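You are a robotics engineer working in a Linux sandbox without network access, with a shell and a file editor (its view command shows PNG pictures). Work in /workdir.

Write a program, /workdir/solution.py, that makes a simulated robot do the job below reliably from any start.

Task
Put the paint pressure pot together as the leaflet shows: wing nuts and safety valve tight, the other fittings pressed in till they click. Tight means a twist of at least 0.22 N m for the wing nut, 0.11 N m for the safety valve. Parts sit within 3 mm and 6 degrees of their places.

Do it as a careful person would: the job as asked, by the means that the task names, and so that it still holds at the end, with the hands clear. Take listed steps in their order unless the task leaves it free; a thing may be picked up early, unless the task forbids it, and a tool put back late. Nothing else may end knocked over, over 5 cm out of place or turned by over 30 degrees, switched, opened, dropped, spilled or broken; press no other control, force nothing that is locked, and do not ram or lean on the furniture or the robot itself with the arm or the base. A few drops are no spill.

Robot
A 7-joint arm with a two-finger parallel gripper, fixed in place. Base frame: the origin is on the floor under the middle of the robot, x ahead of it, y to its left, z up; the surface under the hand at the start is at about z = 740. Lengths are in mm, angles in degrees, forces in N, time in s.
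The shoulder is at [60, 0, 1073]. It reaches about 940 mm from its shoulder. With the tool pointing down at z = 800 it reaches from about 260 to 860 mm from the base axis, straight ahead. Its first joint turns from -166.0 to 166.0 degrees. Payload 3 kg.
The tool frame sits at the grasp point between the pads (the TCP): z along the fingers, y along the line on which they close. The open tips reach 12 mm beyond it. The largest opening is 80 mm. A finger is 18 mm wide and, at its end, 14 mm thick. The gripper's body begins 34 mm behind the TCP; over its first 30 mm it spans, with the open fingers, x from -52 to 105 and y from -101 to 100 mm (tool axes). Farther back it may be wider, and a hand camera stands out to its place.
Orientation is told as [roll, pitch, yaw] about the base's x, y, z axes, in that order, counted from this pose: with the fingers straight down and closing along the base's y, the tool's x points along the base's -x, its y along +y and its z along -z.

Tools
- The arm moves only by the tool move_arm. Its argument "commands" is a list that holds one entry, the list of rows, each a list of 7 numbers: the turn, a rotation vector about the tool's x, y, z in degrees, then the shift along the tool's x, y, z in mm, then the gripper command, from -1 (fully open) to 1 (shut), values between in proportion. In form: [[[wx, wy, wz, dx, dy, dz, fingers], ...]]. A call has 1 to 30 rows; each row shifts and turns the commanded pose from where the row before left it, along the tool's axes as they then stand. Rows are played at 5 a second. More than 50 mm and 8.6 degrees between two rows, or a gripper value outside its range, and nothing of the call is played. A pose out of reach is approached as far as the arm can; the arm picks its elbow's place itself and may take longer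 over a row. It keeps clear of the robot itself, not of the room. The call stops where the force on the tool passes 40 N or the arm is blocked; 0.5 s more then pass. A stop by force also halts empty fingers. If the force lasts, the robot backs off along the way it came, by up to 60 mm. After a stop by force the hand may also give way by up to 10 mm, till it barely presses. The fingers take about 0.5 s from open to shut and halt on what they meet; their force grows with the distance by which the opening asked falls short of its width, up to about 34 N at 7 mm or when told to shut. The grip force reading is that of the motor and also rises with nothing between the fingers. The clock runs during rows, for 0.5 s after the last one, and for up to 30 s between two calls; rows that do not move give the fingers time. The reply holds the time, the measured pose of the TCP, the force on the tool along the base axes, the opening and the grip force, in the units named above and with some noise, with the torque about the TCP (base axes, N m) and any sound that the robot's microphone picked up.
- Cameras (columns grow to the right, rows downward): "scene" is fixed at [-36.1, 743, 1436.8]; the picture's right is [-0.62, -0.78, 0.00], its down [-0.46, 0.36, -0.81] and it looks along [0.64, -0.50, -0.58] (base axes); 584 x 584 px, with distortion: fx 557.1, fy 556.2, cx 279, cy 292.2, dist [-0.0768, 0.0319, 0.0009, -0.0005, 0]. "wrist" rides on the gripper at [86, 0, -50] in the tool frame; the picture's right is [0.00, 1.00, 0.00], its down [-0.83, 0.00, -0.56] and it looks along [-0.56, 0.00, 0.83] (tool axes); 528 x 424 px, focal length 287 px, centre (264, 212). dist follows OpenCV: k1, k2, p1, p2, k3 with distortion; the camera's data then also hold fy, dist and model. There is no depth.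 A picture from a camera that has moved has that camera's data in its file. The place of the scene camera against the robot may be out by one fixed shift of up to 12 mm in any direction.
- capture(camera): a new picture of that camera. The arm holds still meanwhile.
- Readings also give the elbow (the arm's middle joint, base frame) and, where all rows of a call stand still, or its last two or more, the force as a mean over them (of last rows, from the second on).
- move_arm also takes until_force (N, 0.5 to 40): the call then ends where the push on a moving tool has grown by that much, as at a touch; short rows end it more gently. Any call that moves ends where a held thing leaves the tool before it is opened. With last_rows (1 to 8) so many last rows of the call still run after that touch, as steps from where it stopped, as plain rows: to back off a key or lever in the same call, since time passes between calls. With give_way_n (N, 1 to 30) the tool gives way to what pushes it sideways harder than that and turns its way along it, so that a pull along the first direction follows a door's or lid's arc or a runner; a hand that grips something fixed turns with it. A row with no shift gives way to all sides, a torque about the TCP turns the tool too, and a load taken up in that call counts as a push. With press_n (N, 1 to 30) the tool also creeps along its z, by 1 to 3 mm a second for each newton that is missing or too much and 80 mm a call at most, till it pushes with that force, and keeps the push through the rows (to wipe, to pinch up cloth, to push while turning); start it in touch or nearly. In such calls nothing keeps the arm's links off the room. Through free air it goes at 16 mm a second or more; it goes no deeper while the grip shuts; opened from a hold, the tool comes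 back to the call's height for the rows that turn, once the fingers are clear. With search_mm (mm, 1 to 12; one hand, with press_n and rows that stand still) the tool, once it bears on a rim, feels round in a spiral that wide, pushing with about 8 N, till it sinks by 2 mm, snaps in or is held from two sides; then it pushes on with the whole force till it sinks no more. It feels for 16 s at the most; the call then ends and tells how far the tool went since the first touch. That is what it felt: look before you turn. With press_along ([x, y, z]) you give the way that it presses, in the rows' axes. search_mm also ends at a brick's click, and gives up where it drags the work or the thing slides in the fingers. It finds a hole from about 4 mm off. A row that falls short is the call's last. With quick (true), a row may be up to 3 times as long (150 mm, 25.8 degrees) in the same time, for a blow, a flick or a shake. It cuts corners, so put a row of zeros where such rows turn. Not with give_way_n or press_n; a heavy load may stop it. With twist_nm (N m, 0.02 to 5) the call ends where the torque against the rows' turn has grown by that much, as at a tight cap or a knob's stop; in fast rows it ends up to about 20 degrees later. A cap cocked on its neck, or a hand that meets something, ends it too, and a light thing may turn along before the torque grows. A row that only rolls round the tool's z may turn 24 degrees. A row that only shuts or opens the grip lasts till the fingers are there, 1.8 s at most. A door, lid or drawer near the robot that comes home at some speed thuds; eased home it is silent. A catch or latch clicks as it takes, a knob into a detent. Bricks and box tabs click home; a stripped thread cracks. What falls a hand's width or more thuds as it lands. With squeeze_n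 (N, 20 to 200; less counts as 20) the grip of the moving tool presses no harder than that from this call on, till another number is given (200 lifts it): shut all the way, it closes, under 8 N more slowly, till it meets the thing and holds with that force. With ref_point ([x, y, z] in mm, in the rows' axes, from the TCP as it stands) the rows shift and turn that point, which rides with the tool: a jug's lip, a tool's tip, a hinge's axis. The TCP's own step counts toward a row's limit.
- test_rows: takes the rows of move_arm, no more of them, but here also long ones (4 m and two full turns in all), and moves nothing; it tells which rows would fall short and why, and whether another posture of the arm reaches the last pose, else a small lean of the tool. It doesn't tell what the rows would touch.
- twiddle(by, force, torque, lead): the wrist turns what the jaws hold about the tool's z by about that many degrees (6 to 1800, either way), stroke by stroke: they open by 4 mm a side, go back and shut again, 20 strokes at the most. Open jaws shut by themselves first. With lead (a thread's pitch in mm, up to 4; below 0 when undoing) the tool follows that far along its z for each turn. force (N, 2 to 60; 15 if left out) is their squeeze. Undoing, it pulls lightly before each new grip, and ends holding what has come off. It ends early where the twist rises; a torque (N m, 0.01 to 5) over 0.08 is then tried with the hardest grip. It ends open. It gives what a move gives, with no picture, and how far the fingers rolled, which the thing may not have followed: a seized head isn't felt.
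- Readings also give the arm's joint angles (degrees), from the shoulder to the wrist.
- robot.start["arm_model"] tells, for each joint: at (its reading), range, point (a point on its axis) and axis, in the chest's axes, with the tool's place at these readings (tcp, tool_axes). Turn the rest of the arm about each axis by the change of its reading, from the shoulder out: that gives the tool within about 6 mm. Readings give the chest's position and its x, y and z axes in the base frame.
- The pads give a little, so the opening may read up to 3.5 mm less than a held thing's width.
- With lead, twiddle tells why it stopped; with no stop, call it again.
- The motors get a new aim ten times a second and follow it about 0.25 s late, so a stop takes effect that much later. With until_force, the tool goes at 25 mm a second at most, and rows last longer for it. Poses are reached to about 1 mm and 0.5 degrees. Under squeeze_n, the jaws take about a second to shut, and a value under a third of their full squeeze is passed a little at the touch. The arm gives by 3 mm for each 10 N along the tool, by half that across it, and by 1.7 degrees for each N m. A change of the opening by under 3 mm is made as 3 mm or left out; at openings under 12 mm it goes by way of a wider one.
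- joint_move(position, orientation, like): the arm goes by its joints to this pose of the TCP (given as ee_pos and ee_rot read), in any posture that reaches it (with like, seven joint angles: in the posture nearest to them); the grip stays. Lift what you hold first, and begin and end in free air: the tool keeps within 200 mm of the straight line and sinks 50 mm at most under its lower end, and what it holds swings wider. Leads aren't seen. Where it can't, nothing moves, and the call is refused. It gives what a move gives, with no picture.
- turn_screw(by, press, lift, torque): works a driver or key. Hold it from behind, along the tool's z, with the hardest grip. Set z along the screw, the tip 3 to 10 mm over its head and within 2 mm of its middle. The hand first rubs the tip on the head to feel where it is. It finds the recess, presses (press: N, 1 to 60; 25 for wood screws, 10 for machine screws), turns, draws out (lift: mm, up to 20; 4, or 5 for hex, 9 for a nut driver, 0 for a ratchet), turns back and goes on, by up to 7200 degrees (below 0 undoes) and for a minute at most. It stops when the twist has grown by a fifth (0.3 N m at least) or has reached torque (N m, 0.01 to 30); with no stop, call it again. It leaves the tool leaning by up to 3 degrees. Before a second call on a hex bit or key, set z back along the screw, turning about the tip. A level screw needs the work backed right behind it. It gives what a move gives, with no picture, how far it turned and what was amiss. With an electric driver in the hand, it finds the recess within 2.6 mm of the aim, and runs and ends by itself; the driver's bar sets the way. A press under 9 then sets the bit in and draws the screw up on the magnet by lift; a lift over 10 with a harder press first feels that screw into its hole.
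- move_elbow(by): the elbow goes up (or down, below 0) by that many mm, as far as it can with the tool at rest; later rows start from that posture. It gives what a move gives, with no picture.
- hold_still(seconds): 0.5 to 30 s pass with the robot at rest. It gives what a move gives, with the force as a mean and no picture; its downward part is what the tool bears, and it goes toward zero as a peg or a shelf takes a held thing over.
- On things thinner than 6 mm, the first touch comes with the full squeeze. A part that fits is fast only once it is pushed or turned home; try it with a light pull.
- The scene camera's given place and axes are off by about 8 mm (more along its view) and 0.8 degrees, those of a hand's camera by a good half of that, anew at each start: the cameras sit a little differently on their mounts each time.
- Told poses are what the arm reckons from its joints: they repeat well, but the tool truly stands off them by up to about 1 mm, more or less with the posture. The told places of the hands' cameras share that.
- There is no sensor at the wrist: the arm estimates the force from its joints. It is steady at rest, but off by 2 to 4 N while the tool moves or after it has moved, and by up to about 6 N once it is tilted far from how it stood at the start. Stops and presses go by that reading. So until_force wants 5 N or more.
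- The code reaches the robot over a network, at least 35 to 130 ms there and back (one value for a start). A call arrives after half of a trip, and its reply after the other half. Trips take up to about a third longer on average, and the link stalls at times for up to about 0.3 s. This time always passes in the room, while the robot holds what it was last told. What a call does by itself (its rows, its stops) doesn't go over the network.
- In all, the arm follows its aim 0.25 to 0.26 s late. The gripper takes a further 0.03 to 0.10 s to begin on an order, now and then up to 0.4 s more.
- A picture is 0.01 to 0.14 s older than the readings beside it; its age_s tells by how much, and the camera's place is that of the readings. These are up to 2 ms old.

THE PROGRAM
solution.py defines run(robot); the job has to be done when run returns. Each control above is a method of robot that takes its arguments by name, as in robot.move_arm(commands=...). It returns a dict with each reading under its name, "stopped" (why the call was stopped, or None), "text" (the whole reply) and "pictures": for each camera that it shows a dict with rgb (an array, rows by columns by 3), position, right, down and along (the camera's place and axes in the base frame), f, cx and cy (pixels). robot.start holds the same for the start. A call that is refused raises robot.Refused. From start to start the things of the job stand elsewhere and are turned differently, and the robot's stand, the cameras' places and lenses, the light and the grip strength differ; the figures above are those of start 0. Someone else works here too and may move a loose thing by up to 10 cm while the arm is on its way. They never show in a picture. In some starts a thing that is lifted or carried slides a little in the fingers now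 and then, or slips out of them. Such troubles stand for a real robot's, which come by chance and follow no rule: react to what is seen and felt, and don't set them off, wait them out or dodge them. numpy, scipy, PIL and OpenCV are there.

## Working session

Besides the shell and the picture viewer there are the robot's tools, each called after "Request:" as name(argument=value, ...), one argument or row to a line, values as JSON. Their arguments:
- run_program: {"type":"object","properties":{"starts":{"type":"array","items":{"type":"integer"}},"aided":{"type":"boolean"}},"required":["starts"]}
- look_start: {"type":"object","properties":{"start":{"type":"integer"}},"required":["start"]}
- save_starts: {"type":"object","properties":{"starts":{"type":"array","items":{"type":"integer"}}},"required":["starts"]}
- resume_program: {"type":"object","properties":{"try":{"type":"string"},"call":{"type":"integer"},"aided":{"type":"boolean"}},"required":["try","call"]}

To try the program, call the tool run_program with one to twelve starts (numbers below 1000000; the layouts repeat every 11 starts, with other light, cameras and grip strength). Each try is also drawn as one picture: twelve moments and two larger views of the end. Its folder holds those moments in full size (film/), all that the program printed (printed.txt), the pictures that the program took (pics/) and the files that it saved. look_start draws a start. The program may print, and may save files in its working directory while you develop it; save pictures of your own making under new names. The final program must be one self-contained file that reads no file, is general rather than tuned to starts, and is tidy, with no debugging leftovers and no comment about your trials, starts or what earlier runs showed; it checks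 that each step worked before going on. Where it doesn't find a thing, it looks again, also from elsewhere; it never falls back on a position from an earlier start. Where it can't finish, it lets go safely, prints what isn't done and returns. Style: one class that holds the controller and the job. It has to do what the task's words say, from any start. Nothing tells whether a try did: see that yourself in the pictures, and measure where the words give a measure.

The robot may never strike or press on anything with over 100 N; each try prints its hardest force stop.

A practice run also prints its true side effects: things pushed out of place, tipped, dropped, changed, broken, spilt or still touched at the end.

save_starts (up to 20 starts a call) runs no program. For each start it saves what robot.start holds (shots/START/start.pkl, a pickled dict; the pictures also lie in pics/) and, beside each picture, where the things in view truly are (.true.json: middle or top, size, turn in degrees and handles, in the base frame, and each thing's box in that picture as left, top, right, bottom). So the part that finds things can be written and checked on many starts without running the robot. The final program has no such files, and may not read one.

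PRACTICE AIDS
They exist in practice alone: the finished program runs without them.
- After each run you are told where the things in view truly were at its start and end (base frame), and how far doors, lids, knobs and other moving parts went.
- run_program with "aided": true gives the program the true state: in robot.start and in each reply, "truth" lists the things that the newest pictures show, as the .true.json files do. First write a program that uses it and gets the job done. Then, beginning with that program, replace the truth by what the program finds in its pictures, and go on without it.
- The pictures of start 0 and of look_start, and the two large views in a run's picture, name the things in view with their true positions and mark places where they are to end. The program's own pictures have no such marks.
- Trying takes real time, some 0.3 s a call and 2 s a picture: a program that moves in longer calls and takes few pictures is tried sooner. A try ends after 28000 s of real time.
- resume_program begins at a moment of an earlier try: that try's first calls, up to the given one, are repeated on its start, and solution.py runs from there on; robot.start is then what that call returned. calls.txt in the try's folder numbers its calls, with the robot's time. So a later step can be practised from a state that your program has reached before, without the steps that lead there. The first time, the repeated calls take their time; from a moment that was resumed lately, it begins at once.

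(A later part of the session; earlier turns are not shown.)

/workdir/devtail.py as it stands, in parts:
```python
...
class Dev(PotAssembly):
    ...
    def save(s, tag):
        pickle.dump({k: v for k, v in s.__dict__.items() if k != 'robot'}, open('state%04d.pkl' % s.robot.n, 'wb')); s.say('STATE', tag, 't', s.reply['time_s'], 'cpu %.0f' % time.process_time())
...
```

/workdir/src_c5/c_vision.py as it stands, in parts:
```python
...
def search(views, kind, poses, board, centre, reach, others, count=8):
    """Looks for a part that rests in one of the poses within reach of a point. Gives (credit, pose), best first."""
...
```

```bash
cd /workdir; cat show.sh; ./show.sh 038_start81 336 360 | cut -c1-210
```

```text
#!/bin/sh
# show.sh RUN [from [to]] : compact moves
awk -v a=${2:-0} -v b=${3:-99999} '{n=$1; if(n=="#"){n=substr($2,2,length($2)-2)}} n+0>=a && n+0<=b' runs/$1/moves.txt | sed -e 's/move //' -e "s/'twist_nm'/tw/" -e "s/'until_force'/uf/" -e 's/\[[-0-9, ]*\] *\({\|$\)/\1/' -e 's/stopped in //' -e "s/'stopped': //" | cut -c1-${W:-185}
336 capture 
# [336] refit nut 0.69 [644.5 392.1 751.9] t0.1 y108.2
# [336] hunt nut [0.71, 0.7, 0.3, 0.29, 0.29, 0.29]
# [336] locate nut True [644.6 391.9 752.3] t0.2 y108.5 ERR [-0.4 -0.1  0.4] (true t0 y109.0)
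# [336] plan_grip nut 1 (array([644.6, 391.9, 768.3,  -0. ,   0. ,   0. ,  74.7]), 36, 'fit', 6)
337 2  t 781.9 [644.4, 392.0, 808.4] [-0.2, -0.1, 108.8] F [0.7, 0.5, -2.5] T [-0.05, 0.13, 0.02] op 36.3 0.0 
338 3  t 783.0 [645.0, 391.0, 785.8] [0.2, 0.2, 108.3] F [-0.3, -0.3, -0.4] T [0.23, -0.08, -0.04] op 36.3 0.1 
339 2  t 784.0 [644.7, 392.3, 786.1] [-0.2, -0.1, 108.3] F [0.5, 0.1, -0.9] T [0.23, 0.03, -0.05] op 36.3 0.0 
340 8 {uf: 9} t 786.1 [644.3, 392.0, 768.9] [-0.2, -0.1, 108.8] F [0.4, -0.1, -1.0] T [0.17, 0.05, 0.03] op 36.3 0.0 
341 1  t 787.1 [644.3, 391.9, 768.5] [0.2, 0.2, 108.8] F [1.7, 0.0, -1.0] T [0.12, 0.19, 0.05] op 16.1 29.1 
342 5 {uf: 18} t 788.7 [644.4, 391.7, 788.8] [0.2, 0.1, 108.8] F [0.4, 0.4, -0.5] T [-0.17, 0.07, -0.04] op 16.1 28.8 
343 4  t 790.0 [680.4, 391.5, 788.7] [0.2, -0.1, 108.8] F [1.2, 0.7, -0.8] T [-0.06, 0.18, 0.08] op 15.6 29.4 
# [343] pick nut op 15.6 hold [ 0.1 -0.3 16.2] [-0.0, -0.0, -1.0]
344 capture 
# [344] look_at_hold 0.57 [-0.1  0.2 22.5] [-0.2  0.2  0. ] ERR [ 0.2 -0.4  0.3] (true t1 y108.0)
345 16  t 794.4 [697.0, 87.9, 943.9] [-0.1, -0.2, 50.3] F [0.5, 0.5, -1.0] T [0.02, 0.1, 0.06] op 15.6 28.7 
346 capture 
# [346] look_at_hold 0.59 [-0.3  0.1 22.7] [-0.2  0.2  0. ] ERR [ 0.2 -0.8  0.3] (true t1 y50.0)
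# [346] look_at_pot [756.1 145.3 752. ] t0.0 y0.3 ERR [ 0.1  0.3 -0.5] (true t0 y-90.0)
347 3  t 796.4 [697.1, 86.3, 935.1] [-0.1, -0.2, 50.3] F [-0.4, -0.2, -1.3] T [0.1, 0.11, 0.12] op 15.6 28.5 
348 2  t 797.3 [698.1, 85.7, 936.2] [-0.6, -0.3, 50.3] F [0.0, 2.3, -1.3] T [-0.17, 0.12, 0.14] op 15.6 28.9 
349 2  t 798.3 [697.4, 86.3, 935.0] [-0.1, -0.2, 50.3] F [0.9, 2.9, 0.2] T [-0.26, 0.21, 0.14] op 15.6 29.1 
350 2  t 799.2 [697.4, 86.4, 936.0] [-0.1, -0.2, 50.3] F [0.9, 3.1, -1.0] T [-0.28, 0.17, 0.18] op 15.6 28.9 
# [350] bring [-0.2  0.5 20.3] t0.1 y49.7
351 7 {uf: 7} t 801.1 [698.8, 86.0, 932.5] [-0.1, -0.2, 50.3] F [0.3, 0.6, -1.1] T [-0.03, 0.18, 0.16] op 15.6 28.8 {'row 6: the force on the tool changed by as much as was asked; the c
352 5 {uf: 7} t 802.4 [697.1, 85.8, 931.8] [-0.1, -0.2, 50.3] F [-1.6, 1.1, -0.2] T [-0.04, 0.0, 0.2] op 15.8 28.9 {'row 4: the force on the tool changed by as much as was asked; the co
353 3 {'press_along': [0.0034906514152237317, 0.0017453177327606357, 0.9999923845803571], 'press_n': 5, 'search_mm': 3} t 810.0 [699.6, 83.6, 922.4] [-0.4, -0.1, 50.2] F [0.8, 1.0, -1.3
# [353] lower [ 2.1 -2.4  6.7] t0.2 y49.6 [0.8, 1.0, -1.3]
354 1  t 811.0 [699.6, 83.6, 922.4] [-0.4, -0.1, 50.2] F [0.4, 1.8, -1.8] T [-0.14, 0.18, 0.21] op 23.8 0.1 
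355 1  t 811.9 [699.6, 83.6, 922.4] [-0.4, -0.1, 50.2] F [0.7, 1.3, -2.2] T [-0.12, 0.19, 0.22] op 51.7 0.1 
356 3  t 813.1 [698.9, 85.1, 913.2] [-0.4, 0.0, 50.2] F [0.1, 0.2, -1.3] T [0.08, 0.15, 0.09] op 51.7 0.1 
357 2  t 814.1 [699.2, 85.0, 913.6] [0.1, -0.1, 50.2] F [0.6, -0.7, -1.3] T [0.19, 0.18, 0.05] op 51.7 0.2 
358 7 {tw: 0.55} t 816.8 [697.5, 83.1, 913.2] [-0.3, 0.0, -70.5] F [-6.3, -4.9, -0.5] T [0.03, -0.02, 0.07] op 18.3 2.3 
359 11  t 820.6 [698.5, 84.5, 913.7] [0.1, 0.1, 147.2] F [1.0, 1.9, -1.5] T [-0.19, 0.22, -0.05] op 51.7 0.0 
360 11 {tw: 0.55} t 824.0 [698.9, 84.9, 913.4] [0.1, 0.0, -70.8] F [-0.3, -0.3, -2.2] T [0.04, 0.22, -0.08] op 19.8 0.0 
```

```bash
cd /workdir; ./show.sh 038_start84 396 412 | cut -c1-210; ./show.sh 038_start84 192 204 | cut -c1-210
```

```text
396 capture 
# [396] look_at_pot [657.8  96.6 752. ] t0.0 y-0.5 ERR [ 1.8  1.5 -0.5] (true t0 y-91.0)
# [396] refit nut 0.54 [597.1  36.7 892.5] t0.6 y17.3
# [396] refit nut 0.16 [601.8  35.6 892.7] t0.2 y10.9
# [396] refit nut 0.54 [597.4  37.1 892. ] t0.5 y17.1
# [396] refit nut 0.14 [596.1  40.5 893. ] t0.1 y3.6
# [396] refit nut 0.17 [599.8  40.8 891.9] t0.3 y11.8
# [396] refit nut 0.25 [597.   35.9 893.4] t0.2 y-1.8
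# [396] refit nut 0.12 [601.9  36.9 893.1] t0.1 y0.8
# [396] refit nut 0.15 [598.4  38.6 892.9] t0.0 y-7.4
# [396] refit nut 0.13 [595.   41.4 893.1] t0.2 y-2.4
# [396] refit nut 0.16 [600.3  42.2 894.1] t0.0 y-5.0
# [396] refit nut 0.51 [597.   36.5 892.8] t0.7 y17.6
# [396] refit nut 0.17 [601.7  36.9 892.7] t0.1 y26.8
# [396] refit nut 0.54 [597.3  36.9 892.2] t0.5 y17.4
# [396] refit nut 0.24 [596.6  39.6 891.3] t0.5 y23.7
# [396] refit nut 0.15 [600.6  42.4 893.9] t0.0 y26.6
# [396] sight nut [-1.2 -1.3 -1.1] t0.5 y17.6 ERR [ 0.4 -0.  -0.9] (true t0 y-164.0)
# [396] inspect nut
# [396] STATE nut t 851.7 cpu 134
# [396] plan_grip nut 110 (array([425.2,  51.2, 754.6,  -1.2,  11.9,   0. ,  -2. ]), 56, 'lay', 1.5)
397 17  t 857.9 [436.7, 52.4, 813.8] [0.1, 12.1, 6.2] F [0.2, -0.7, 0.0] T [-0.04, 0.04, -0.03] op 56.7 0.0 
398 capture 
# [398] refit nut 0.41 [421.   50.6 748.1] t83.7 y102.8
# [398] hunt nut [0.38, 0.37, 0.25, 0.25, 0.23, 0.22]
# [398] locate nut True [421.   50.6 748.1] t83.7 y102.8 ERR [ 0.7 -0.5  0.3] (true t84 y103.0)
# [398] plan_grip nut 109 (array([424.9,  51.6, 754.6,  -1.1,  11.9,   0. ,  -2.8]), 56, 'lay', 1.5)
399 2  t 861.6 [433.6, 52.3, 793.0] [0.1, 12.0, 5.2] F [0.2, -1.2, 0.8] T [-0.03, 0.17, 0.04] op 56.7 0.1 
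400 3  t 862.8 [427.9, 52.3, 772.6] [0.1, 12.0, 5.2] F [-0.7, -0.7, 1.7] T [-0.18, 0.12, -0.11] op 56.7 0.0 
401 2  t 863.8 [429.2, 52.0, 771.5] [0.1, 12.0, 5.2] F [-0.6, -0.6, 2.3] T [-0.21, 0.08, -0.03] op 56.7 0.0 
402 2  t 864.8 [428.7, 51.6, 772.4] [0.1, 12.0, 5.2] F [-0.4, -0.8, 1.7] T [-0.16, 0.0, -0.13] op 56.7 0.0 
403 8 {uf: 9} t 867.0 [424.7, 51.4, 755.0] [-0.3, 11.8, 5.1] F [-2.1, -1.3, 1.2] T [-0.11, -0.25, -0.04] op 56.7 0.0 
404 5 {uf: 5} t 868.2 [424.8, 51.6, 754.2] [-0.4, 11.8, 5.1] F [-2.1, -1.3, 1.2] T [-0.18, -0.25, 0.06] op 56.7 0.0 {'row 3: the force on the tool changed by as much as was asked; the c
405 4 {uf: 5} t 869.3 [425.0, 51.3, 754.0] [0.1, 12.0, 5.7] F [-2.0, -1.5, 1.8] T [-0.14, -0.25, 0.08] op 56.7 0.0 {'row 3: the force on the tool changed by as much as was asked; the co
406 4 {uf: 5} t 870.6 [425.2, 51.4, 754.0] [0.1, 12.0, 5.2] F [-2.0, -2.0, 1.1] T [-0.05, -0.3, 0.04] op 56.7 0.1 {'row 4: the force on the tool changed by as much as was asked; the com
407 1  t 872.2 [421.0, 50.7, 754.7] [0.0, 12.4, 5.1] F [-11.9, -5.8, 9.5] T [0.21, 0.03, 0.03] op 24.3 26.3 
408 9 {uf: 18} t 873.7 [426.7, 52.7, 770.3] [-0.3, 12.2, 5.2] F [-0.8, -2.1, 0.5] T [-0.09, -0.2, -0.22] op 0.0 22.6 {'row 5: the held thing left the tool; the commanded pose is now the
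# [408] TROUBLE in pick the nut slipped out of the fingers
409 1  t 874.7 [426.6, 52.6, 770.3] [-0.3, 12.2, 5.2] F [-0.9, -2.0, 0.6] T [-0.1, -0.21, -0.21] op 12.0 0.1 
410 9 {uf: 15} t 877.0 [426.8, 52.3, 809.9] [-0.3, 12.2, 5.2] F [0.2, -2.0, -0.3] T [-0.08, 0.0, -0.07] op 12.0 0.1 
411 10  t 879.7 [398.6, 49.9, 1009.8] [0.0, 0.1, 8.5] F [0.2, -1.0, 0.9] T [-0.16, 0.06, 0.17] op 12.0 0.1 
412 capture 
192 capture 
# [192] look_at_pot [657.6  95.7 752. ] t0.0 y-0.2 ERR [ 1.6  0.7 -0.5] (true t0 y-91.0)
# [192] refit nut 0.56 [598.  153.8 892.9] t0.7 y8.6
# [192] refit nut 0.28 [599.3 152.5 891.9] t0.3 y0.4
# [192] refit nut 0.59 [598.3 154.2 892.4] t0.6 y8.4
# [192] refit nut 0.35 [598.1 155.4 892.1] t0.3 y3.5
# [192] refit nut 0.21 [601.7 157.7 891.9] t0.5 y3.5
# [192] refit nut 0.31 [597.6 152.9 894.2] t0.3 y-8.2
# [192] refit nut 0.11 [601.8 152.9 893.5] t0.2 y-8.4
# [192] refit nut 0.29 [597.8 153.3 893.7] t0.4 y-15.3
# [192] refit nut 0.20 [596.4 158.3 894.6] t0.2 y-10.9
# [192] refit nut 0.14 [600.4 156.7 894.2] t0.3 y-14.1
# [192] refit nut 0.55 [597.9 153.6 893.2] t0.8 y9.0
# [192] refit nut 0.37 [599.  152.8 892. ] t0.2 y14.6
# [192] refit nut 0.32 [598.  153.8 893.1] t0.6 y23.2
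# [192] refit nut 0.29 [598.2 156.8 891.7] t0.3 y14.6
# [192] refit nut 0.16 [600.8 157.2 893.2] t0.1 y20.2
# [192] sight nut [-0.8 -0.4 -0.6] t0.6 y8.6 ERR [ 0.4 -0.9 -0.5] (true t0 y8.0)
# [192] inspect nut
# [192] STATE nut t 394.5 cpu 86
# [192] plan_grip nut 28 (array([555.3, 345.8, 764.8,   0. ,  -0. ,   0. , 154.6]), 54, 'stand', 6)
# [192] plan_grip nut 27 (array([545.4, 480.9, 764.8,   0. ,  -0. ,   0. , 143.7]), 54, 'stand', 6)
# [192] plan_grip nut 109 (array([425.2,  51.2, 754.6,  -1.2,  11.9,   0. ,  -2. ]), 56, 'lay', 1.5)
# [192] plan_grip nut 27 (array([545.4, 480.9, 764.8,   0. ,  -0. ,   0. , 143.7]), 54, 'stand', 6)
193 25  t 403.1 [544.1, 480.7, 824.6] [0.0, 0.0, -171.5] F [-0.1, -0.4, 1.2] T [-0.06, 0.18, 0.04] op 54.6 0.1 
194 capture 
# [194] refit nut 0.31 [529.2 475.4 760. ] t87.6 y102.2
# [194] hunt nut [0.45, 0.45, 0.34, 0.28, 0.25, 0.2]
# [194] locate nut True [529.1 475.9 760.6] t90.5 y100.0 ERR [ 0.  -0.1  0.5] (true t90 y99.0)
# [194] plan_grip nut 25 (array([545.8, 478.9, 764.8,   0. ,  -0. ,   0. , 145.6]), 54, 'stand', 6)
195 2  t 406.3 [546.5, 478.3, 804.8] [-0.1, 0.0, -170.0] F [0.4, 0.1, 0.2] T [-0.21, 0.17, -0.05] op 54.6 0.1 
196 3  t 407.4 [545.7, 479.1, 783.0] [0.1, -0.1, -169.5] F [0.8, -0.6, 0.2] T [-0.15, 0.04, 0.0] op 54.6 0.1 
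197 8 {uf: 9} t 409.6 [546.2, 479.3, 764.5] [0.0, -0.1, -170.0] F [0.5, 0.0, 2.7] T [-0.25, 0.09, -0.05] op 54.6 0.1 
198 4 {uf: 5} t 411.3 [546.1, 479.3, 764.5] [0.0, -0.1, -170.0] F [0.6, 0.1, 3.2] T [-0.28, 0.14, -0.06] op 54.6 0.1 {'row 4: the force on the tool changed by as much as was asked; the 
199 4 {uf: 5} t 412.9 [546.0, 479.6, 764.5] [0.0, -0.1, -170.0] F [0.7, -0.3, 2.6] T [-0.29, 0.12, -0.1] op 54.6 0.1 {'row 4: the force on the tool changed by as much as was asked; the 
200 4 {uf: 5} t 414.5 [545.7, 479.5, 764.5] [-0.1, 0.4, -169.5] F [1.1, 0.1, 1.7] T [-0.16, 0.09, -0.18] op 54.6 0.1 {'row 4: the force on the tool changed by as much as was asked; the 
201 1  t 416.0 [545.8, 479.4, 764.6] [-0.1, 0.4, -169.5] F [1.2, 0.1, 1.2] T [-0.16, 0.12, -0.13] op 39.3 28.5 
202 9 {uf: 18} t 417.2 [546.2, 479.6, 782.9] [-0.1, 0.5, -169.5] F [1.2, 0.3, 0.5] T [-0.19, 0.03, -0.06] op 0.0 21.5 {'row 4: the held thing left the tool; the commanded pose is now th
# [202] TROUBLE in pick the nut slipped out of the fingers
203 1  t 418.2 [545.7, 479.5, 782.7] [-0.1, 0.4, -169.5] F [0.5, 0.3, 0.6] T [-0.17, -0.01, -0.02] op 12.0 0.0 
204 9 {uf: 15} t 420.6 [545.8, 479.1, 822.5] [0.0, 0.4, -169.5] F [0.1, 0.2, 0.8] T [-0.11, 0.1, -0.19] op 12.0 0.0 
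```

```bash
cd /workdir; grep -n '^35[1-3] ' runs/038_start81/moves.txt | cut -c150-520; ./show.sh 038_start81 361 380 | cut -c1-170; ./show.sh 038_start81 110 118 | cut -c1-170
```

```text
105, -6, 50, -39] {'stopped': 'stopped in row 6: the force on the tool changed by as much as was asked; the commanded pos', 'stopped in row 6': 'the force on the tool changed by as much as was asked; the commanded pose now lies on the '}
05, -6, 50, -39] {'stopped': 'stopped in row 4: the force on the tool changed by as much as was asked; the commanded pos', 'stopped in row 4': 'the force on the tool changed by as much as was asked; the commanded pose now lies on the '}
, 922.4] [-0.4, -0.1, 50.2] F [0.8, 1.0, -1.3] T [-0.06, 0.21, 0.22] op 15.8 29.1 [-2, 26, 11, 105, -7, 49, -38] {'stopped': 'stopped in row 3: it sank and bears again, or is held from two sides; the commanded pose i', 'the tool went since the first touch': '[2.4, -2.4, -9.3]', 'stopped in row 3': 'it sank and bears again, or is held from two sides; the commanded pose 
361 11  t 827.0 [698.7, 85.3, 913.8] [0.0, 0.2, 147.3] F [0.2, 0.4, -1.4] T [0.05, 0.15, -0.02] op 51.7 0.1 {'heard': 'thud'}
362 11 {tw: 0.55} t 830.0 [698.7, 85.4, 913.5] [0.2, 0.0, -70.3] F [-1.2, 0.8, -0.4] T [-0.02, -0.09, 0.17] op 19.8 0.1 
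363 11  t 832.9 [699.3, 85.0, 913.6] [0.0, 0.1, 147.3] F [0.8, 1.1, -2.2] T [-0.07, 0.07, 0.05] op 51.7 0.1 
364 11 {tw: 0.55} t 835.9 [699.1, 84.8, 913.8] [0.4, 0.1, -70.5] F [0.0, 0.3, -1.3] T [-0.11, 0.0, 0.06] op 19.8 0.0 
365 11  t 838.9 [698.7, 84.2, 913.2] [-0.3, 0.0, 147.1] F [0.6, -0.7, -1.2] T [0.33, 0.16, -0.02] op 51.7 0.0 
366 11 {tw: 0.55} t 841.8 [699.0, 84.5, 913.4] [0.3, 0.0, -70.3] F [-1.0, 0.4, -0.7] T [0.07, 0.09, 0.02] op 19.8 0.1 
367 11  t 844.8 [699.0, 85.5, 913.7] [0.0, 0.3, 147.6] F [0.5, 2.6, -0.8] T [-0.17, 0.15, -0.04] op 51.7 0.0 
368 11 {tw: 0.55} t 847.8 [698.4, 84.7, 913.6] [0.2, 0.0, -70.8] F [1.8, -0.4, -2.4] T [0.12, 0.4, 0.1] op 19.8 0.1 
369 11  t 850.8 [698.7, 84.8, 913.2] [-0.1, 0.2, 147.3] F [-0.5, 0.4, -2.5] T [0.02, 0.24, -0.04] op 51.7 0.1 
370 11 {tw: 0.55} t 853.7 [698.5, 84.4, 913.6] [0.2, 0.1, -70.4] F [0.4, 1.0, -2.2] T [-0.21, 0.13, 0.1] op 19.8 0.1 
371 11  t 856.7 [698.9, 85.1, 913.2] [0.1, 0.3, 147.6] F [-0.3, 0.9, -1.2] T [-0.05, 0.18, 0.26] op 51.7 0.1 
372 11 {tw: 0.55} t 859.8 [698.9, 84.8, 913.5] [0.3, 0.1, -70.1] F [-0.6, 1.6, -2.0] T [-0.05, 0.2, 0.09] op 19.8 0.0 
373 11  t 862.8 [698.7, 85.1, 913.9] [0.0, 0.3, 147.5] F [-0.5, 0.8, -0.3] T [0.04, 0.01, -0.02] op 51.7 0.0 
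374 11 {tw: 0.55} t 866.0 [698.8, 84.4, 913.6] [0.2, 0.0, -70.6] F [0.5, 0.0, -0.3] T [0.01, 0.12, 0.02] op 19.8 0.0 
375 11  t 868.9 [698.4, 85.2, 913.6] [-0.1, 0.2, 147.4] F [1.4, 0.9, -0.8] T [0.11, 0.24, -0.08] op 51.7 0.1 
376 11 {tw: 0.55} t 871.9 [699.3, 84.3, 913.6] [0.1, -0.1, -70.4] F [0.7, 0.7, -1.7] T [0.0, 0.12, -0.11] op 19.8 0.0 
377 11  t 874.9 [698.8, 84.8, 913.7] [-0.1, 0.2, 147.6] F [-1.0, -0.4, -1.4] T [0.1, 0.01, 0.06] op 51.7 0.1 
378 11 {tw: 0.55} t 877.8 [699.5, 85.2, 913.7] [0.1, 0.0, -70.5] F [0.8, 0.7, -1.6] T [0.08, 0.34, 0.07] op 19.8 0.1 
379 11  t 880.8 [698.7, 85.6, 913.8] [0.0, 0.3, 147.4] F [-0.8, 1.2, -1.7] T [-0.08, 0.03, -0.06] op 51.7 0.1 
380 21 {tw: 0.55} t 885.8 [699.2, 84.2, 913.9] [0.0, -0.1, -70.6] F [0.8, 1.1, -1.6] T [-0.09, 0.2, 0.14] op 19.8 0.1 
110 3  t 218.5 [697.8, 203.0, 927.7] [0.0, -0.2, 60.8] F [-0.6, -0.9, -1.6] T [0.08, 0.19, 0.12] op 16.1 29.0 
# [110] bring [ 0.2 -0.1 19.4] t0.2 y60.2
111 6 {uf: 7} t 220.2 [697.6, 203.4, 924.7] [0.0, -0.3, 60.8] F [-1.3, -0.3, -0.7] T [0.12, 0.19, 0.1] op 16.1 29.0 {'row 5: the force on the tool changed by as much as w
112 5 {uf: 7} t 221.7 [697.0, 203.2, 915.8] [0.5, -0.3, 60.8] F [-2.3, 1.5, -1.1] T [-0.09, 0.17, 0.12] op 16.1 29.3 
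# [112] lower [-0.7  0.2  7.5] t0.3 y60.2 [-2.3, 1.5, -1.1]
113 1  t 223.0 [697.8, 202.6, 915.8] [0.5, -0.3, 60.8] F [-0.7, 0.8, -2.1] T [-0.03, 0.04, 0.09] op 24.2 0.1 
114 1  t 223.9 [697.8, 202.6, 915.9] [0.5, -0.3, 60.8] F [-0.7, 0.7, -1.9] T [-0.01, 0.04, 0.09] op 52.1 0.0 
115 2  t 224.9 [697.3, 204.1, 913.7] [0.0, -0.2, 60.8] F [0.0, 1.9, -0.4] T [-0.18, 0.07, 0.11] op 52.1 0.0 
116 2  t 225.9 [697.3, 204.2, 913.7] [0.0, -0.2, 60.8] F [0.1, 1.8, -0.4] T [-0.18, 0.08, 0.11] op 52.1 0.0 
117 7 {tw: 0.55} t 228.5 [697.3, 204.2, 913.2] [0.0, 0.1, -60.4] F [1.1, 1.5, -1.9] T [-0.03, 0.19, 0.1] op 20.9 0.1 
118 11  t 231.5 [697.1, 204.3, 913.5] [-0.1, 0.3, 157.4] F [0.1, 0.9, -0.7] T [0.02, 0.21, 0.05] op 51.9 0.0 
```

```bash
cd /workdir; cat t24.py | head -30; python3 t24.py 3 038_start81:344 038_start81:346 038_start81:406
```

```text
from dv import *
L=[a.split(':') for a in sys.argv[2:]]
ims=[]
for r,n in L:
    f=sorted(glob.glob(f'runs/{r}/v*.pkl'),key=lambda f:abs(int(f[-8:-4])-int(n)))[0]; v=lv(f); ims.append((overlay(v,[],1,flip=False),v.name))
sheet([i for i,_ in ims],int(sys.argv[1]),labels=[n for _,n in ims])
```

View /tmp/m.png

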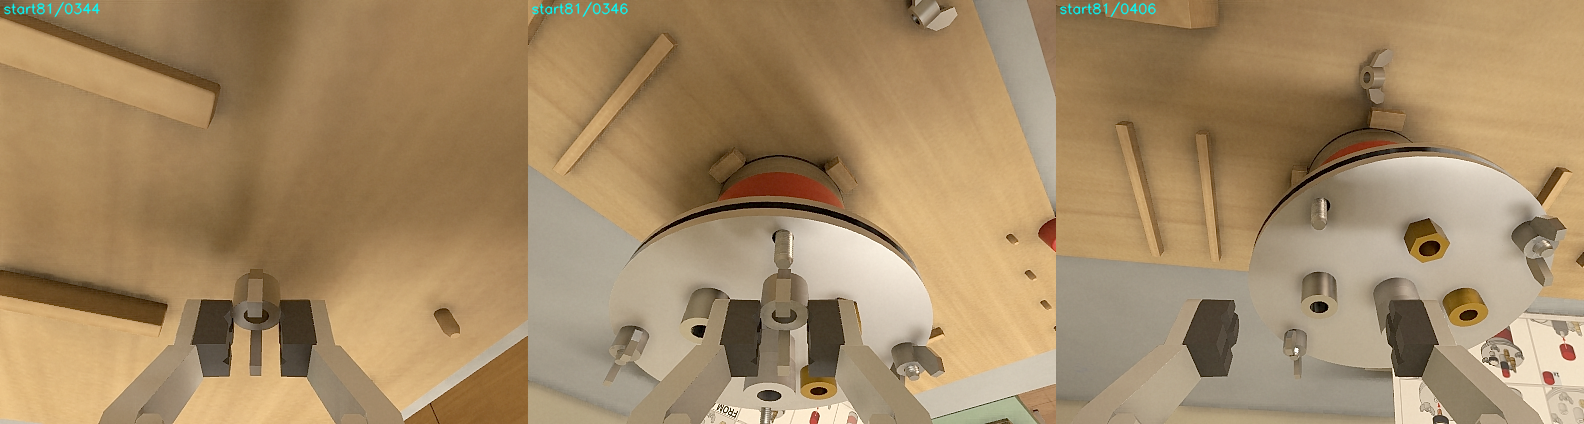

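```bash
cd /workdir; cat > t28.py <<'E'
import glob,re,collections
C=collections.defaultdict(lambda:[0,0])
for r in sorted(glob.glob('runs/03[2-9]_*')+glob.glob('runs/0[4-9]*')):
    try: L=open(r+'/log.txt').read().splitlines()
    except: continue
    g=None;seq=[]
    for l in L:
        m=re.search(r"plan_grip (\w+) \d+ \(array\(\[(.*?)\]\), \d+, '(\w+)'",l)
        if m: pg=(m[1],m[3])
        if '] pick ' in l: g=pg; C[g][0]+=1; seq.append(g[0][:2]+g[1][0])
        if 'slipped' in l and 'TROUBLE' in l:
            if 'in pick' in l: g=pg; C[g][0]+=1; seq.append(g[0][:2]+g[1][0])
            C[g][1]+=1; seq[-1]=seq[-1].upper()+'!'
    print(r[5:],' '.join(seq))
for k,v in sorted(C.items()): print(k,v)
E
python3 t28.py
```

```text
032_start59 lif gaf lif nus nuf nus nuf nus nus nuf nul nus nuf vaf tuf gaf REF! rel rel
032_start67 lif gaf lif nus nuf nul nus NUS! nul nus nus nuf nul NUS! nus nus nus nus NUS! nuf nus nuf vaf tuf gaf ref knf
033_start60 lif gaf lif vaf val vaf tuf
033_start62 lif gaf lif vaf val vaf tuf
034_start68 lif gaf lif vaf tuf
034_start69 lif gaf lif VAF! val vaf tuf
035_start71 LIF! lif GAF! LIF! lif TUF! tuf GAF! gaf REF! rel ref KNF!
035_start76 LIF! lif GAF! gaf LIF! lif lif TUF! tul tuf GAF! gaf REF! ref KNF! KNF! knf
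036_start79 lif gaf gaf lif nus nuf NUS! NUS! nus nuf nus NUF! nul nus nuf
036_start87 lif gaf lif nus nuf nus nuf nul nus nuf nul nus nuf vaf tuf gaf ref knf
037_start80 lif gaf lif nus nuf nus nuf nul nus nuf nus nuf vaf tuf gaf ref knf knf
037_start82 lif lif gaf lif nus nuf nus nuf nus nuf NUL! nul nus nuf vaf tuf gaf ref knf
037_start83 lif gaf lif nuf nus nuf nul nus nuf nul nus nuf vaf tuf gaf ref knf
037_start85 lif lif gaf lif lif nus nuf nus nuf nus nuf nul NUS! nus nuf vaf tuf gaf ref knf
038_start81 lif gaf lif nus nuf NUS! NUS! nul nus nuf nus nus nus nuf nul NUS! nul nus nuf
038_start84 lif gaf lif nus nus nuf NUS! nus nuf nul nus nuf NUL!
038_start86 lif gaf lif nus nuf nus nuf NUS! nus nuf nul nus nuf vaf tuf gaf ref knf
038_start90 lif gaf lif NUS! nuf nus nuf nus nuf nul nus nuf vaf tuf gaf ref knf
038_start93 lif gaf lif nus nuf nus nuf nus nuf nul nus nuf vaf tuf gaf ref knf
038_start96 lif gaf lif nus nuf nus nuf NUS! nuf nul nus nuf vaf tuf gaf ref knf
('gasket', 'fit') [22, 2]
('gauge', 'fit') [15, 2]
('knob', 'fit') [15, 3]
('lid', 'fit') [24, 2]
('liner', 'fit') [24, 2]
('nut', 'fit') [55, 1]
('nut', 'lay') [22, 2]
('nut', 'stand') [74, 13]
('regulator', 'fit') [15, 3]
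('regulator', 'lay') [3, 0]
('tube', 'fit') [19, 2]
('tube', 'lay') [1, 0]
('valve', 'fit') [18, 1]
('valve', 'lay') [3, 0]
```

```bash
cd /workdir; python3 t24.py 3 038_start84:398 038_start84:412 038_start84:414; grep -n 'heard' runs/038_start84/moves.txt | sed -e 's/ .*heard/ heard/' | head -20; ./show.sh 038_start84 413 418 | cut -c1-150
```

```text
413 17  t 883.8 [443.1, 15.2, 1010.0] [0.1, -0.1, 98.2] F [-0.9, 0.2, 0.1] T [-0.19, 0.1, -0.01] op 12.0 0.0 
414 capture 
415 29  t 890.4 [431.6, 95.8, 1010.1] [0.2, -0.1, -81.5] F [0.3, -1.6, -0.1] T [-0.07, 0.19, 0.07] op 12.0 0.1 
416 1  t 891.2 [432.2, 94.7, 1010.2] [0.2, 0.0, -81.4] F [0.0, -1.1, -0.1] T [-0.14, 0.23, 0.08] op 12.0 0.0 
417 capture 
# [417] hunt nut [0.18, 0.17, 0.14, 0.14, 0.13, 0.13]
418 29  t 909.5 [561.2, -218.6, 1029.1] [0.4, 0.3, 52.3] F [-0.8, 0.7, 1.1] T [-0.42, 0.17, 0.04] op 12.0 0.1 
```

View /tmp/m.png

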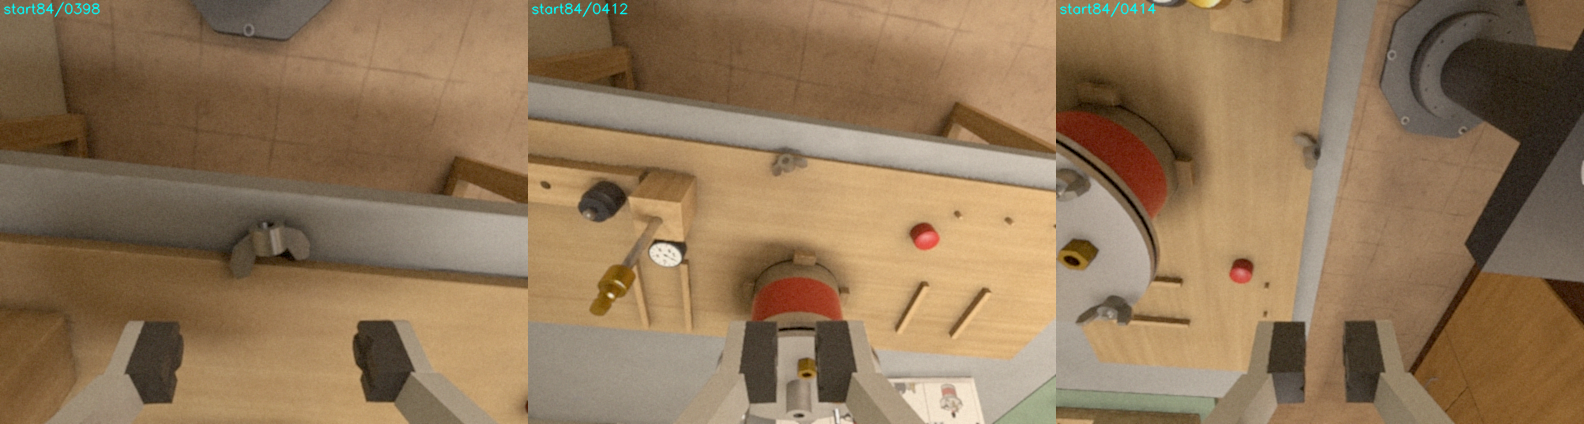

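```bash
cd /workdir; cat > t29.py <<'E'
import glob,re
for r in sorted(glob.glob('runs/032_start67')+glob.glob('runs/03[6-9]_*')):
    L=open(r+'/moves.txt').read().splitlines()
    for i,l in enumerate(L):
        if 'slipped' in l and l.startswith('#') and 'TROUBLE' in l:
            M=[m for m in L[max(0,i-14):i] if re.match(r'\d+ move',m)]
            out=[]
            for m in M[-4:]:
                g=re.match(r"(\d+) move (\d+) .*?t ([\d.]+) \[(.*?)\] \[(.*?)\].* op ([\d.]+)",m)
                row=re.search(r'in row (\d+)',m)
                out.append('%s/%s z%.0f op%s'%(row[1] if row else '',g[2],float(g[4].split(',')[2]),g[6]))
            print(r[5:],g[1],' | '.join(out),'rot',g[5])
E
python3 t29.py
```

```text
032_start67 186 3/4 z764 op54.7 | /1 z764 op39.4 | /5 z784 op39.4 | 4/6 z854 op0.0 rot 0.1, 0.0, 134.7
032_start67 313 4/5 z764 op53.7 | /1 z764 op40.8 | /5 z784 op40.8 | 5/5 z864 op0.0 rot -0.4, -0.1, 140.2
032_start67 397 /1 z764 op40.8 | /5 z784 op40.8 | /4 z784 op40.8 | 5/5 z830 op0.0 rot -0.2, -0.2, 113.3
036_start79 190 4/4 z764 op54.6 | 4/4 z764 op54.6 | /1 z765 op39.2 | 8/10 z797 op0.0 rot 0.1, 0.1, -36.3
036_start79 215 /10 z832 op39.0 | /8 z812 op39.0 | /4 z780 op39.0 | 11/11 z768 op0.0 rot 0.2, 49.9, 131.0
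036_start79 346 /1 z769 op16.2 | /5 z788 op16.2 | /4 z798 op16.2 | 9/19 z958 op0.0 rot 0.2, 0.0, 107.7
037_start82 356 5/5 z766 op54.5 | /1 z766 op38.6 | /10 z810 op38.6 | 5/27 z809 op0.0 rot 2.8, -8.8, 133.9
037_start85 409 4/4 z766 op52.8 | /1 z766 op39.6 | 6/9 z793 op20.4 | /4 z810 op0.0 rot 0.0, -11.9, -170.2
038_start81 161 3/5 z764 op55.2 | /1 z764 op39.6 | /10 z809 op39.6 | 13/17 z833 op0.0 rot -0.2, -0.2, 93.0
038_start81 183 /1 z765 op38.9 | /10 z809 op38.9 | /20 z832 op38.9 | 7/10 z817 op0.0 rot -0.2, 40.7, 107.8
038_start81 443 /1 z764 op39.8 | /10 z809 op39.8 | /4 z809 op39.8 | 4/8 z833 op0.0 rot -0.1, -0.3, 126.2
038_start84 202 4/4 z764 op54.6 | 4/4 z764 op54.6 | /1 z765 op39.3 | 4/9 z783 op0.0 rot -0.1, 0.5, -169.5
038_start84 408 3/4 z754 op56.7 | 4/4 z754 op56.7 | /1 z755 op24.3 | 5/9 z770 op0.0 rot -0.3, 12.2, 5.2
038_start86 293 11/11 z769 op39.5 | 4/4 z769 op39.5 | 4/4 z769 op39.5 | 12/12 z767 op0.0 rot 0.3, 50.0, 128.9
038_start90 100 /2 z781 op39.3 | 9/12 z774 op39.3 | 4/5 z773 op39.1 | 4/5 z769 op0.0 rot -0.5, 50.0, 130.4
038_start96 251 /10 z792 op38.4 | /2 z780 op38.4 | 9/11 z772 op38.4 | 12/12 z770 op0.0 rot 0.4, 50.3, 160.4
```

```bash
cd /workdir; cat > t30.py <<'E'
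import glob,re,sys,collections
C=collections.Counter()
for r in sorted(sum((glob.glob(a) for a in sys.argv[1:]),[])):
    L=open(r+'/moves.txt').read().splitlines(); kind=None; s=[]; holds=[]
    for l in L:
        m=re.match(r'# \[\d+\] pick (\w+) op \S+ hold \[(.*?)\]',l)
        if m: kind=m[1]; s=[]; h0=[float(x) for x in m[2].split()]; holds=[]
        m=re.match(r'# \[\d+\] look_at_hold \S+ \[(.*?)\]',l)
        if m: holds.append([float(x) for x in m[1].split()])
        if 'search_mm' in l: s.append(re.search(r"first touch': '(.*?)'",l)[1] if 'first touch' in l else '?')
        m=re.match(r'# \[(\d+)\] lower \[(.*?)\]',l)
        if m:
            C[kind,len(s)]+=1
            d=holds[-1][2]-h0[2]
            if s or abs(d)>3: print(r[5:],m[1],kind,'slid %.1f'%d,s,'->',' '.join(m[2].split()))
print(dict(C))
E
python3 t30.py 'runs/03[6-8]_*'
```

```text
036_start79 405 nut slid 0.6 ['[0.6, -1.5, -9.4]'] -> 1.2 -1.3 7.5
036_start87 489 regulator slid -0.4 ['[0.8, 2.7, -12.6]'] -> 0.3 2.8 1.2
036_start87 510 knob slid -0.2 ['[-0.4, -0.5, -0.2]'] -> -0.8 -1.8 0.4
037_start80 134 nut slid 2.5 ['[1.2, 1.4, -9.4]'] -> 1.7 1.3 6.6
037_start80 210 nut slid 0.3 ['[1.5, 1.4, -9.5]'] -> 1.5 0.9 6.8
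037_start80 527 regulator slid -0.3 ['[1.1, 2.7, -12.6]'] -> 0.6 2.9 1.2
037_start80 572 knob slid -0.8 ['[1.8, -2.0, -10.3]'] -> -0.7 -2.2 1.4
037_start82 147 nut slid 2.2 ['[-2.2, 2.1, -9.4]'] -> 0.1 3.4 7.2
037_start82 229 nut slid 1.1 ['[-0.5, 1.8, -9.5]'] -> 1.2 1.5 7.1
037_start82 311 nut slid 0.9 ['[-1.0, 1.3, -9.4]'] -> 0. 2.2 6.9
037_start82 411 nut slid 2.1 ['[-2.3, 2.0, -9.5]'] -> 0.4 2.8 7.1
037_start82 528 gauge slid -0.5 ['[-0.4, -1.4, 0.0]'] -> -1.7 0.6 1.
037_start82 552 regulator slid -0.6 ['[-3.9, 1.2, -12.6]'] -> -2.4 3.8 1.1
037_start83 98 nut slid 0.0 ['[-1.1, 2.9, -9.3]'] -> -1.2 2.3 7.2
037_start83 174 nut slid 1.4 ['[1.4, 1.1, -9.5]'] -> 1.7 1.6 6.4
037_start83 362 nut slid 0.7 ['[-0.4, 2.2, -9.4]'] -> 0.3 2.1 6.6
037_start83 491 regulator slid -0.4 ['[0.3, 2.9, -12.5]'] -> 0.4 2.9 1.2
037_start83 510 knob slid -1.9 ['[0.7, 0.3, 0.0]'] -> -0.1 -1.6 1.
037_start85 189 nut slid 1.0 ['[-2.7, 1.1, -9.4]'] -> -0.6 2.7 7.
037_start85 270 nut slid -2.1 ['[-0.2, -4.8, -6.3]'] -> -3.4 -2.4 11.4
037_start85 345 nut slid 1.4 ['[-2.0, 1.1, -9.4]'] -> -0.8 1.8 6.9
037_start85 463 nut slid 0.1 ['[0.0, 0.1, 0.0]'] -> -0.9 1.1 7.3
037_start85 553 tube slid 0.7 ['[-1.7, 0.1, -16.4]'] -> 4. -2.4 1.2
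037_start85 573 gauge slid 5.6 ['[-0.8, 0.7, -11.0]'] -> -0.5 1.4 0.9
037_start85 592 regulator slid -0.7 ['[-0.8, 0.4, -10.5]'] -> -0.2 2.1 1.6
037_start85 616 knob slid -1.3 ['[-0.4, -0.9, -7.2]'] -> -1.1 0. 1.4
038_start81 353 nut slid 6.5 ['[2.4, -2.4, -9.3]'] -> 2.1 -2.4 6.7
038_start90 508 knob slid -0.7 ['[-0.9, -0.3, -8.6]'] -> -0.7 -0.7 0.3
038_start93 497 knob slid 0.7 ['[-0.4, -0.6, -8.0]'] -> -0.3 -0.8 0.9
038_start96 500 knob slid -0.8 ['[-0.1, -0.6, -7.9]'] -> -0.8 -0.8 0.2
{('liner', 0): 14, ('gasket', 0): 13, ('lid', 0): 12, ('nut', 0): 31, ('nut', 1): 15, ('valve', 0): 9, ('tube', 0): 8, ('gauge', 0): 7, ('regulator', 1): 5, ('knob', 1): 7, ('gauge', 1): 2, ('knob', 0): 2, ('tube', 1): 1, ('regulator', 0): 4}
```

```bash
cd /workdir; grep -n '^ *35[2-4]\b' runs/038_start81/calls.txt | cut -c1-200; cat > solution.py <<'E'
import numpy as np
from PIL import Image
def run(robot):
    def show(tag):
        l=robot.capture(camera='wrist'); Image.fromarray(l['pictures']['wrist']['rgb']).save('p_%s.png'%tag)
        print(tag,l.get('ee_pos'),[(np.round(t['centre'],1).tolist(),t['tilt'],t['yaw']) for t in l['truth'] if t['name']=='wing nut' and abs(t['centre'][0]-698)<40 and abs(t['centre'][1]-85)<40])
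    def mv(rows,**k):
        l=robot.move_arm(commands=[rows],**k); print(l['ee_pos'],l['ee_rot'],l['ft_force'],l['opening'],l['gripper_force'])
    show('a')
    mv([[0,0,0,0,0,0,1-23.8/40]]); show('b')
    mv([[0,0,0,0,0,0,1-52/40]]); show('c')
    mv([[0,0,0,0,0,4.5,1-52/40]]*2); show('d')
    mv([[0,0,0,0,0,0,0.5]]); show('e')
    for i in range(3):
        mv([[0,0,20,0,0,0,0.5]]*2); show('f%d'%i)
E
```

```text
352:352 802.4 s move_arm
353:353 810.0 s move_arm
354:354 811.0 s move_arm
```

Request:
resume_program(
  try="038_start81",
  call=353,
  aided=true,
)

```text
start 81: the program ran to its end; ended at 819 s after 15 calls; force stops 0; side effects: pp nut0 is still touched; picture: runs/039_start81/film.png
truly, at the start (base frame, mm): pot liner middle [849.0, -303.0, 813.0], turned 78.0 degrees; lid gasket middle [796.0, -55.0, 766.0], turned -90.0 degrees; pot lid middle [771.0, 385.0, 782.0], turned -90.0 degrees; wing nut middle [645.0, 534.0, 760.0], turned -61.0 degrees; wing nut middle [555.0, 485.0, 760.0], turned -165.0 degrees; wing nut middle [628.0, 438.0, 760.0], turned 35.0 degrees; wing nut middle [568.0, 76.0, 760.0], turned -83.0 degrees; pickup tube middle [606.0, -25.0, 837.0], turned -90.0 degrees; air regulator middle [606.0, -90.0, 789.0], turned -90.0 degrees; regulator knob middle [546.0, 345.0, 763.0], turned 51.0 degrees; pressure gauge middle [696.0, -264.0, 773.0], turned 149.0 degrees; safety valve middle [606.0, -225.0, 785.0], turned -90.0 degrees
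truly, at the end (base frame, mm): pot lid middle [756.0, 146.0, 905.0], turned -95.0 degrees; wing nut middle [699.0, 79.0, 904.0], turned -40.0 degrees; wing nut middle [811.0, 83.0, 904.0], turned 12.0 degrees; wing nut middle [701.0, 208.0, 904.0], turned 20.0 degrees; wing nut middle [567.0, 78.0, 760.0], turned -84.0 degrees; pickup tube middle [606.0, -25.0, 837.0], turned -90.0 degrees; air regulator middle [606.0, -90.0, 789.0], turned -90.0 degrees; regulator knob middle [546.0, 345.0, 763.0], turned 51.0 degrees; pressure gauge middle [696.0, -264.0, 773.0], turned 149.0 degrees; safety valve middle [606.0, -225.0, 785.0], turned -90.0 degrees; pressure pot middle [756.0, 146.0, 831.0], turned -94.0 degrees; paint pot board middle [721.0, 145.0, 776.0], turned -90.0 degrees
a None [([700.0, 84.0, 911.0], 2, 50.0)]
[699.6, 83.4, 922.6] [-0.4, -0.1, 50.2] [0.6, 1.1, -1.2] 23.8 0.1
b None [([700.0, 84.0, 904.0], 0, 50.0)]
[699.6, 83.4, 922.6] [-0.4, -0.1, 50.2] [0.1, 1.2, -0.9] 51.7 0.1
c None [([700.0, 84.0, 904.0], 0, 50.0)]
[699.5, 83.3, 913.6] [-0.4, -0.1, 50.2] [-0.1, 0.9, -0.7] 51.7 0.1
d None [([700.0, 84.0, 904.0], 0, 50.0)]
[698.1, 84.3, 912.9] [-0.1, 0.1, 50.5] [-4.4, 2.0, 0.7] 23.1 8.7
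e None [([700.0, 82.0, 904.0], 1, 55.0)]
[699.0, 84.0, 913.0] [-0.3, -0.4, 10.0] [-2.5, 2.1, -0.1] 22.9 7.6
f0 None [([697.0, 80.0, 904.0], 1, 33.0)]
[699.2, 79.2, 913.0] [-0.1, -0.5, -30.0] [-7.5, -10.5, 2.2] 21.3 11.9
f1 None [([694.0, 79.0, 904.0], 0, 8.0)]
[699.4, 82.7, 913.7] [0.4, -0.5, -64.8] [-0.2, -0.5, -1.1] 20.0 0.2
f2 None [([699.0, 79.0, 904.0], 0, -40.0)]
```

```bash
cd /workdir; python3 -c "
from PIL import Image
ims=[Image.open('runs/039_start81/p_%s.png'%t).crop((114,150,414,424)).resize((480,438)) for t in 'ac']
o=Image.new('RGB',(960,438));[o.paste(i,(480*k,0)) for k,i in enumerate(ims)];o.save('/tmp/m.png')"; grep '^353 ' runs/038_start81/moves.txt | cut -c380-900; grep 'look_at_pot' runs/038_start81/log.txt | sed -n 5,14p
```

```text
since the first touch': '[2.4, -2.4, -9.3]', 'stopped in row 3': 'it sank and bears again, or is held from two sides; the commanded pose is now the measured'}
[58] look_at_pot [756.  145.1 752. ] t0.0 y0.0 ERR [ 0.   0.1 -0.5] (true t0 y-90.0)
[65] look_at_pot [755.9 145.4 752. ] t0.0 y0.1 ERR [-0.1  0.4 -0.5] (true t0 y-90.0)
[76] look_at_pot [755.9 145.4 752. ] t0.0 y0.1 ERR [-0.1  0.4 -0.5] (true t0 y-90.0)
[82] look_at_pot [757.1 145.6 752. ] t0.0 y0.7 ERR [ 1.2  0.6 -0.5] (true t0 y-90.0)
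[109] look_at_pot [757.  145.3 752. ] t0.0 y0.5 ERR [ 1.   0.3 -0.5] (true t0 y-90.0)
[150] look_at_pot [756.2 145.4 752. ] t0.0 y-0.1 ERR [ 0.2  0.4 -0.5] (true t0 y-90.0)
[236] look_at_pot [755.7 146.7 752. ] t0.0 y-0.1 ERR [-0.3  1.7 -0.5] (true t0 y-90.0)
[274] look_at_pot [755.8 146.2 752. ] t0.0 y-0.3 ERR [-0.2  1.2 -0.5] (true t0 y-90.0)
[346] look_at_pot [756.1 145.3 752. ] t0.0 y0.3 ERR [ 0.1  0.3 -0.5] (true t0 y-90.0)
[406] look_at_pot [757.  143.9 752. ] t0.0 y-2.4 ERR [ 0.1 -0.1 -0.5] (true t0 y-92.0)
```

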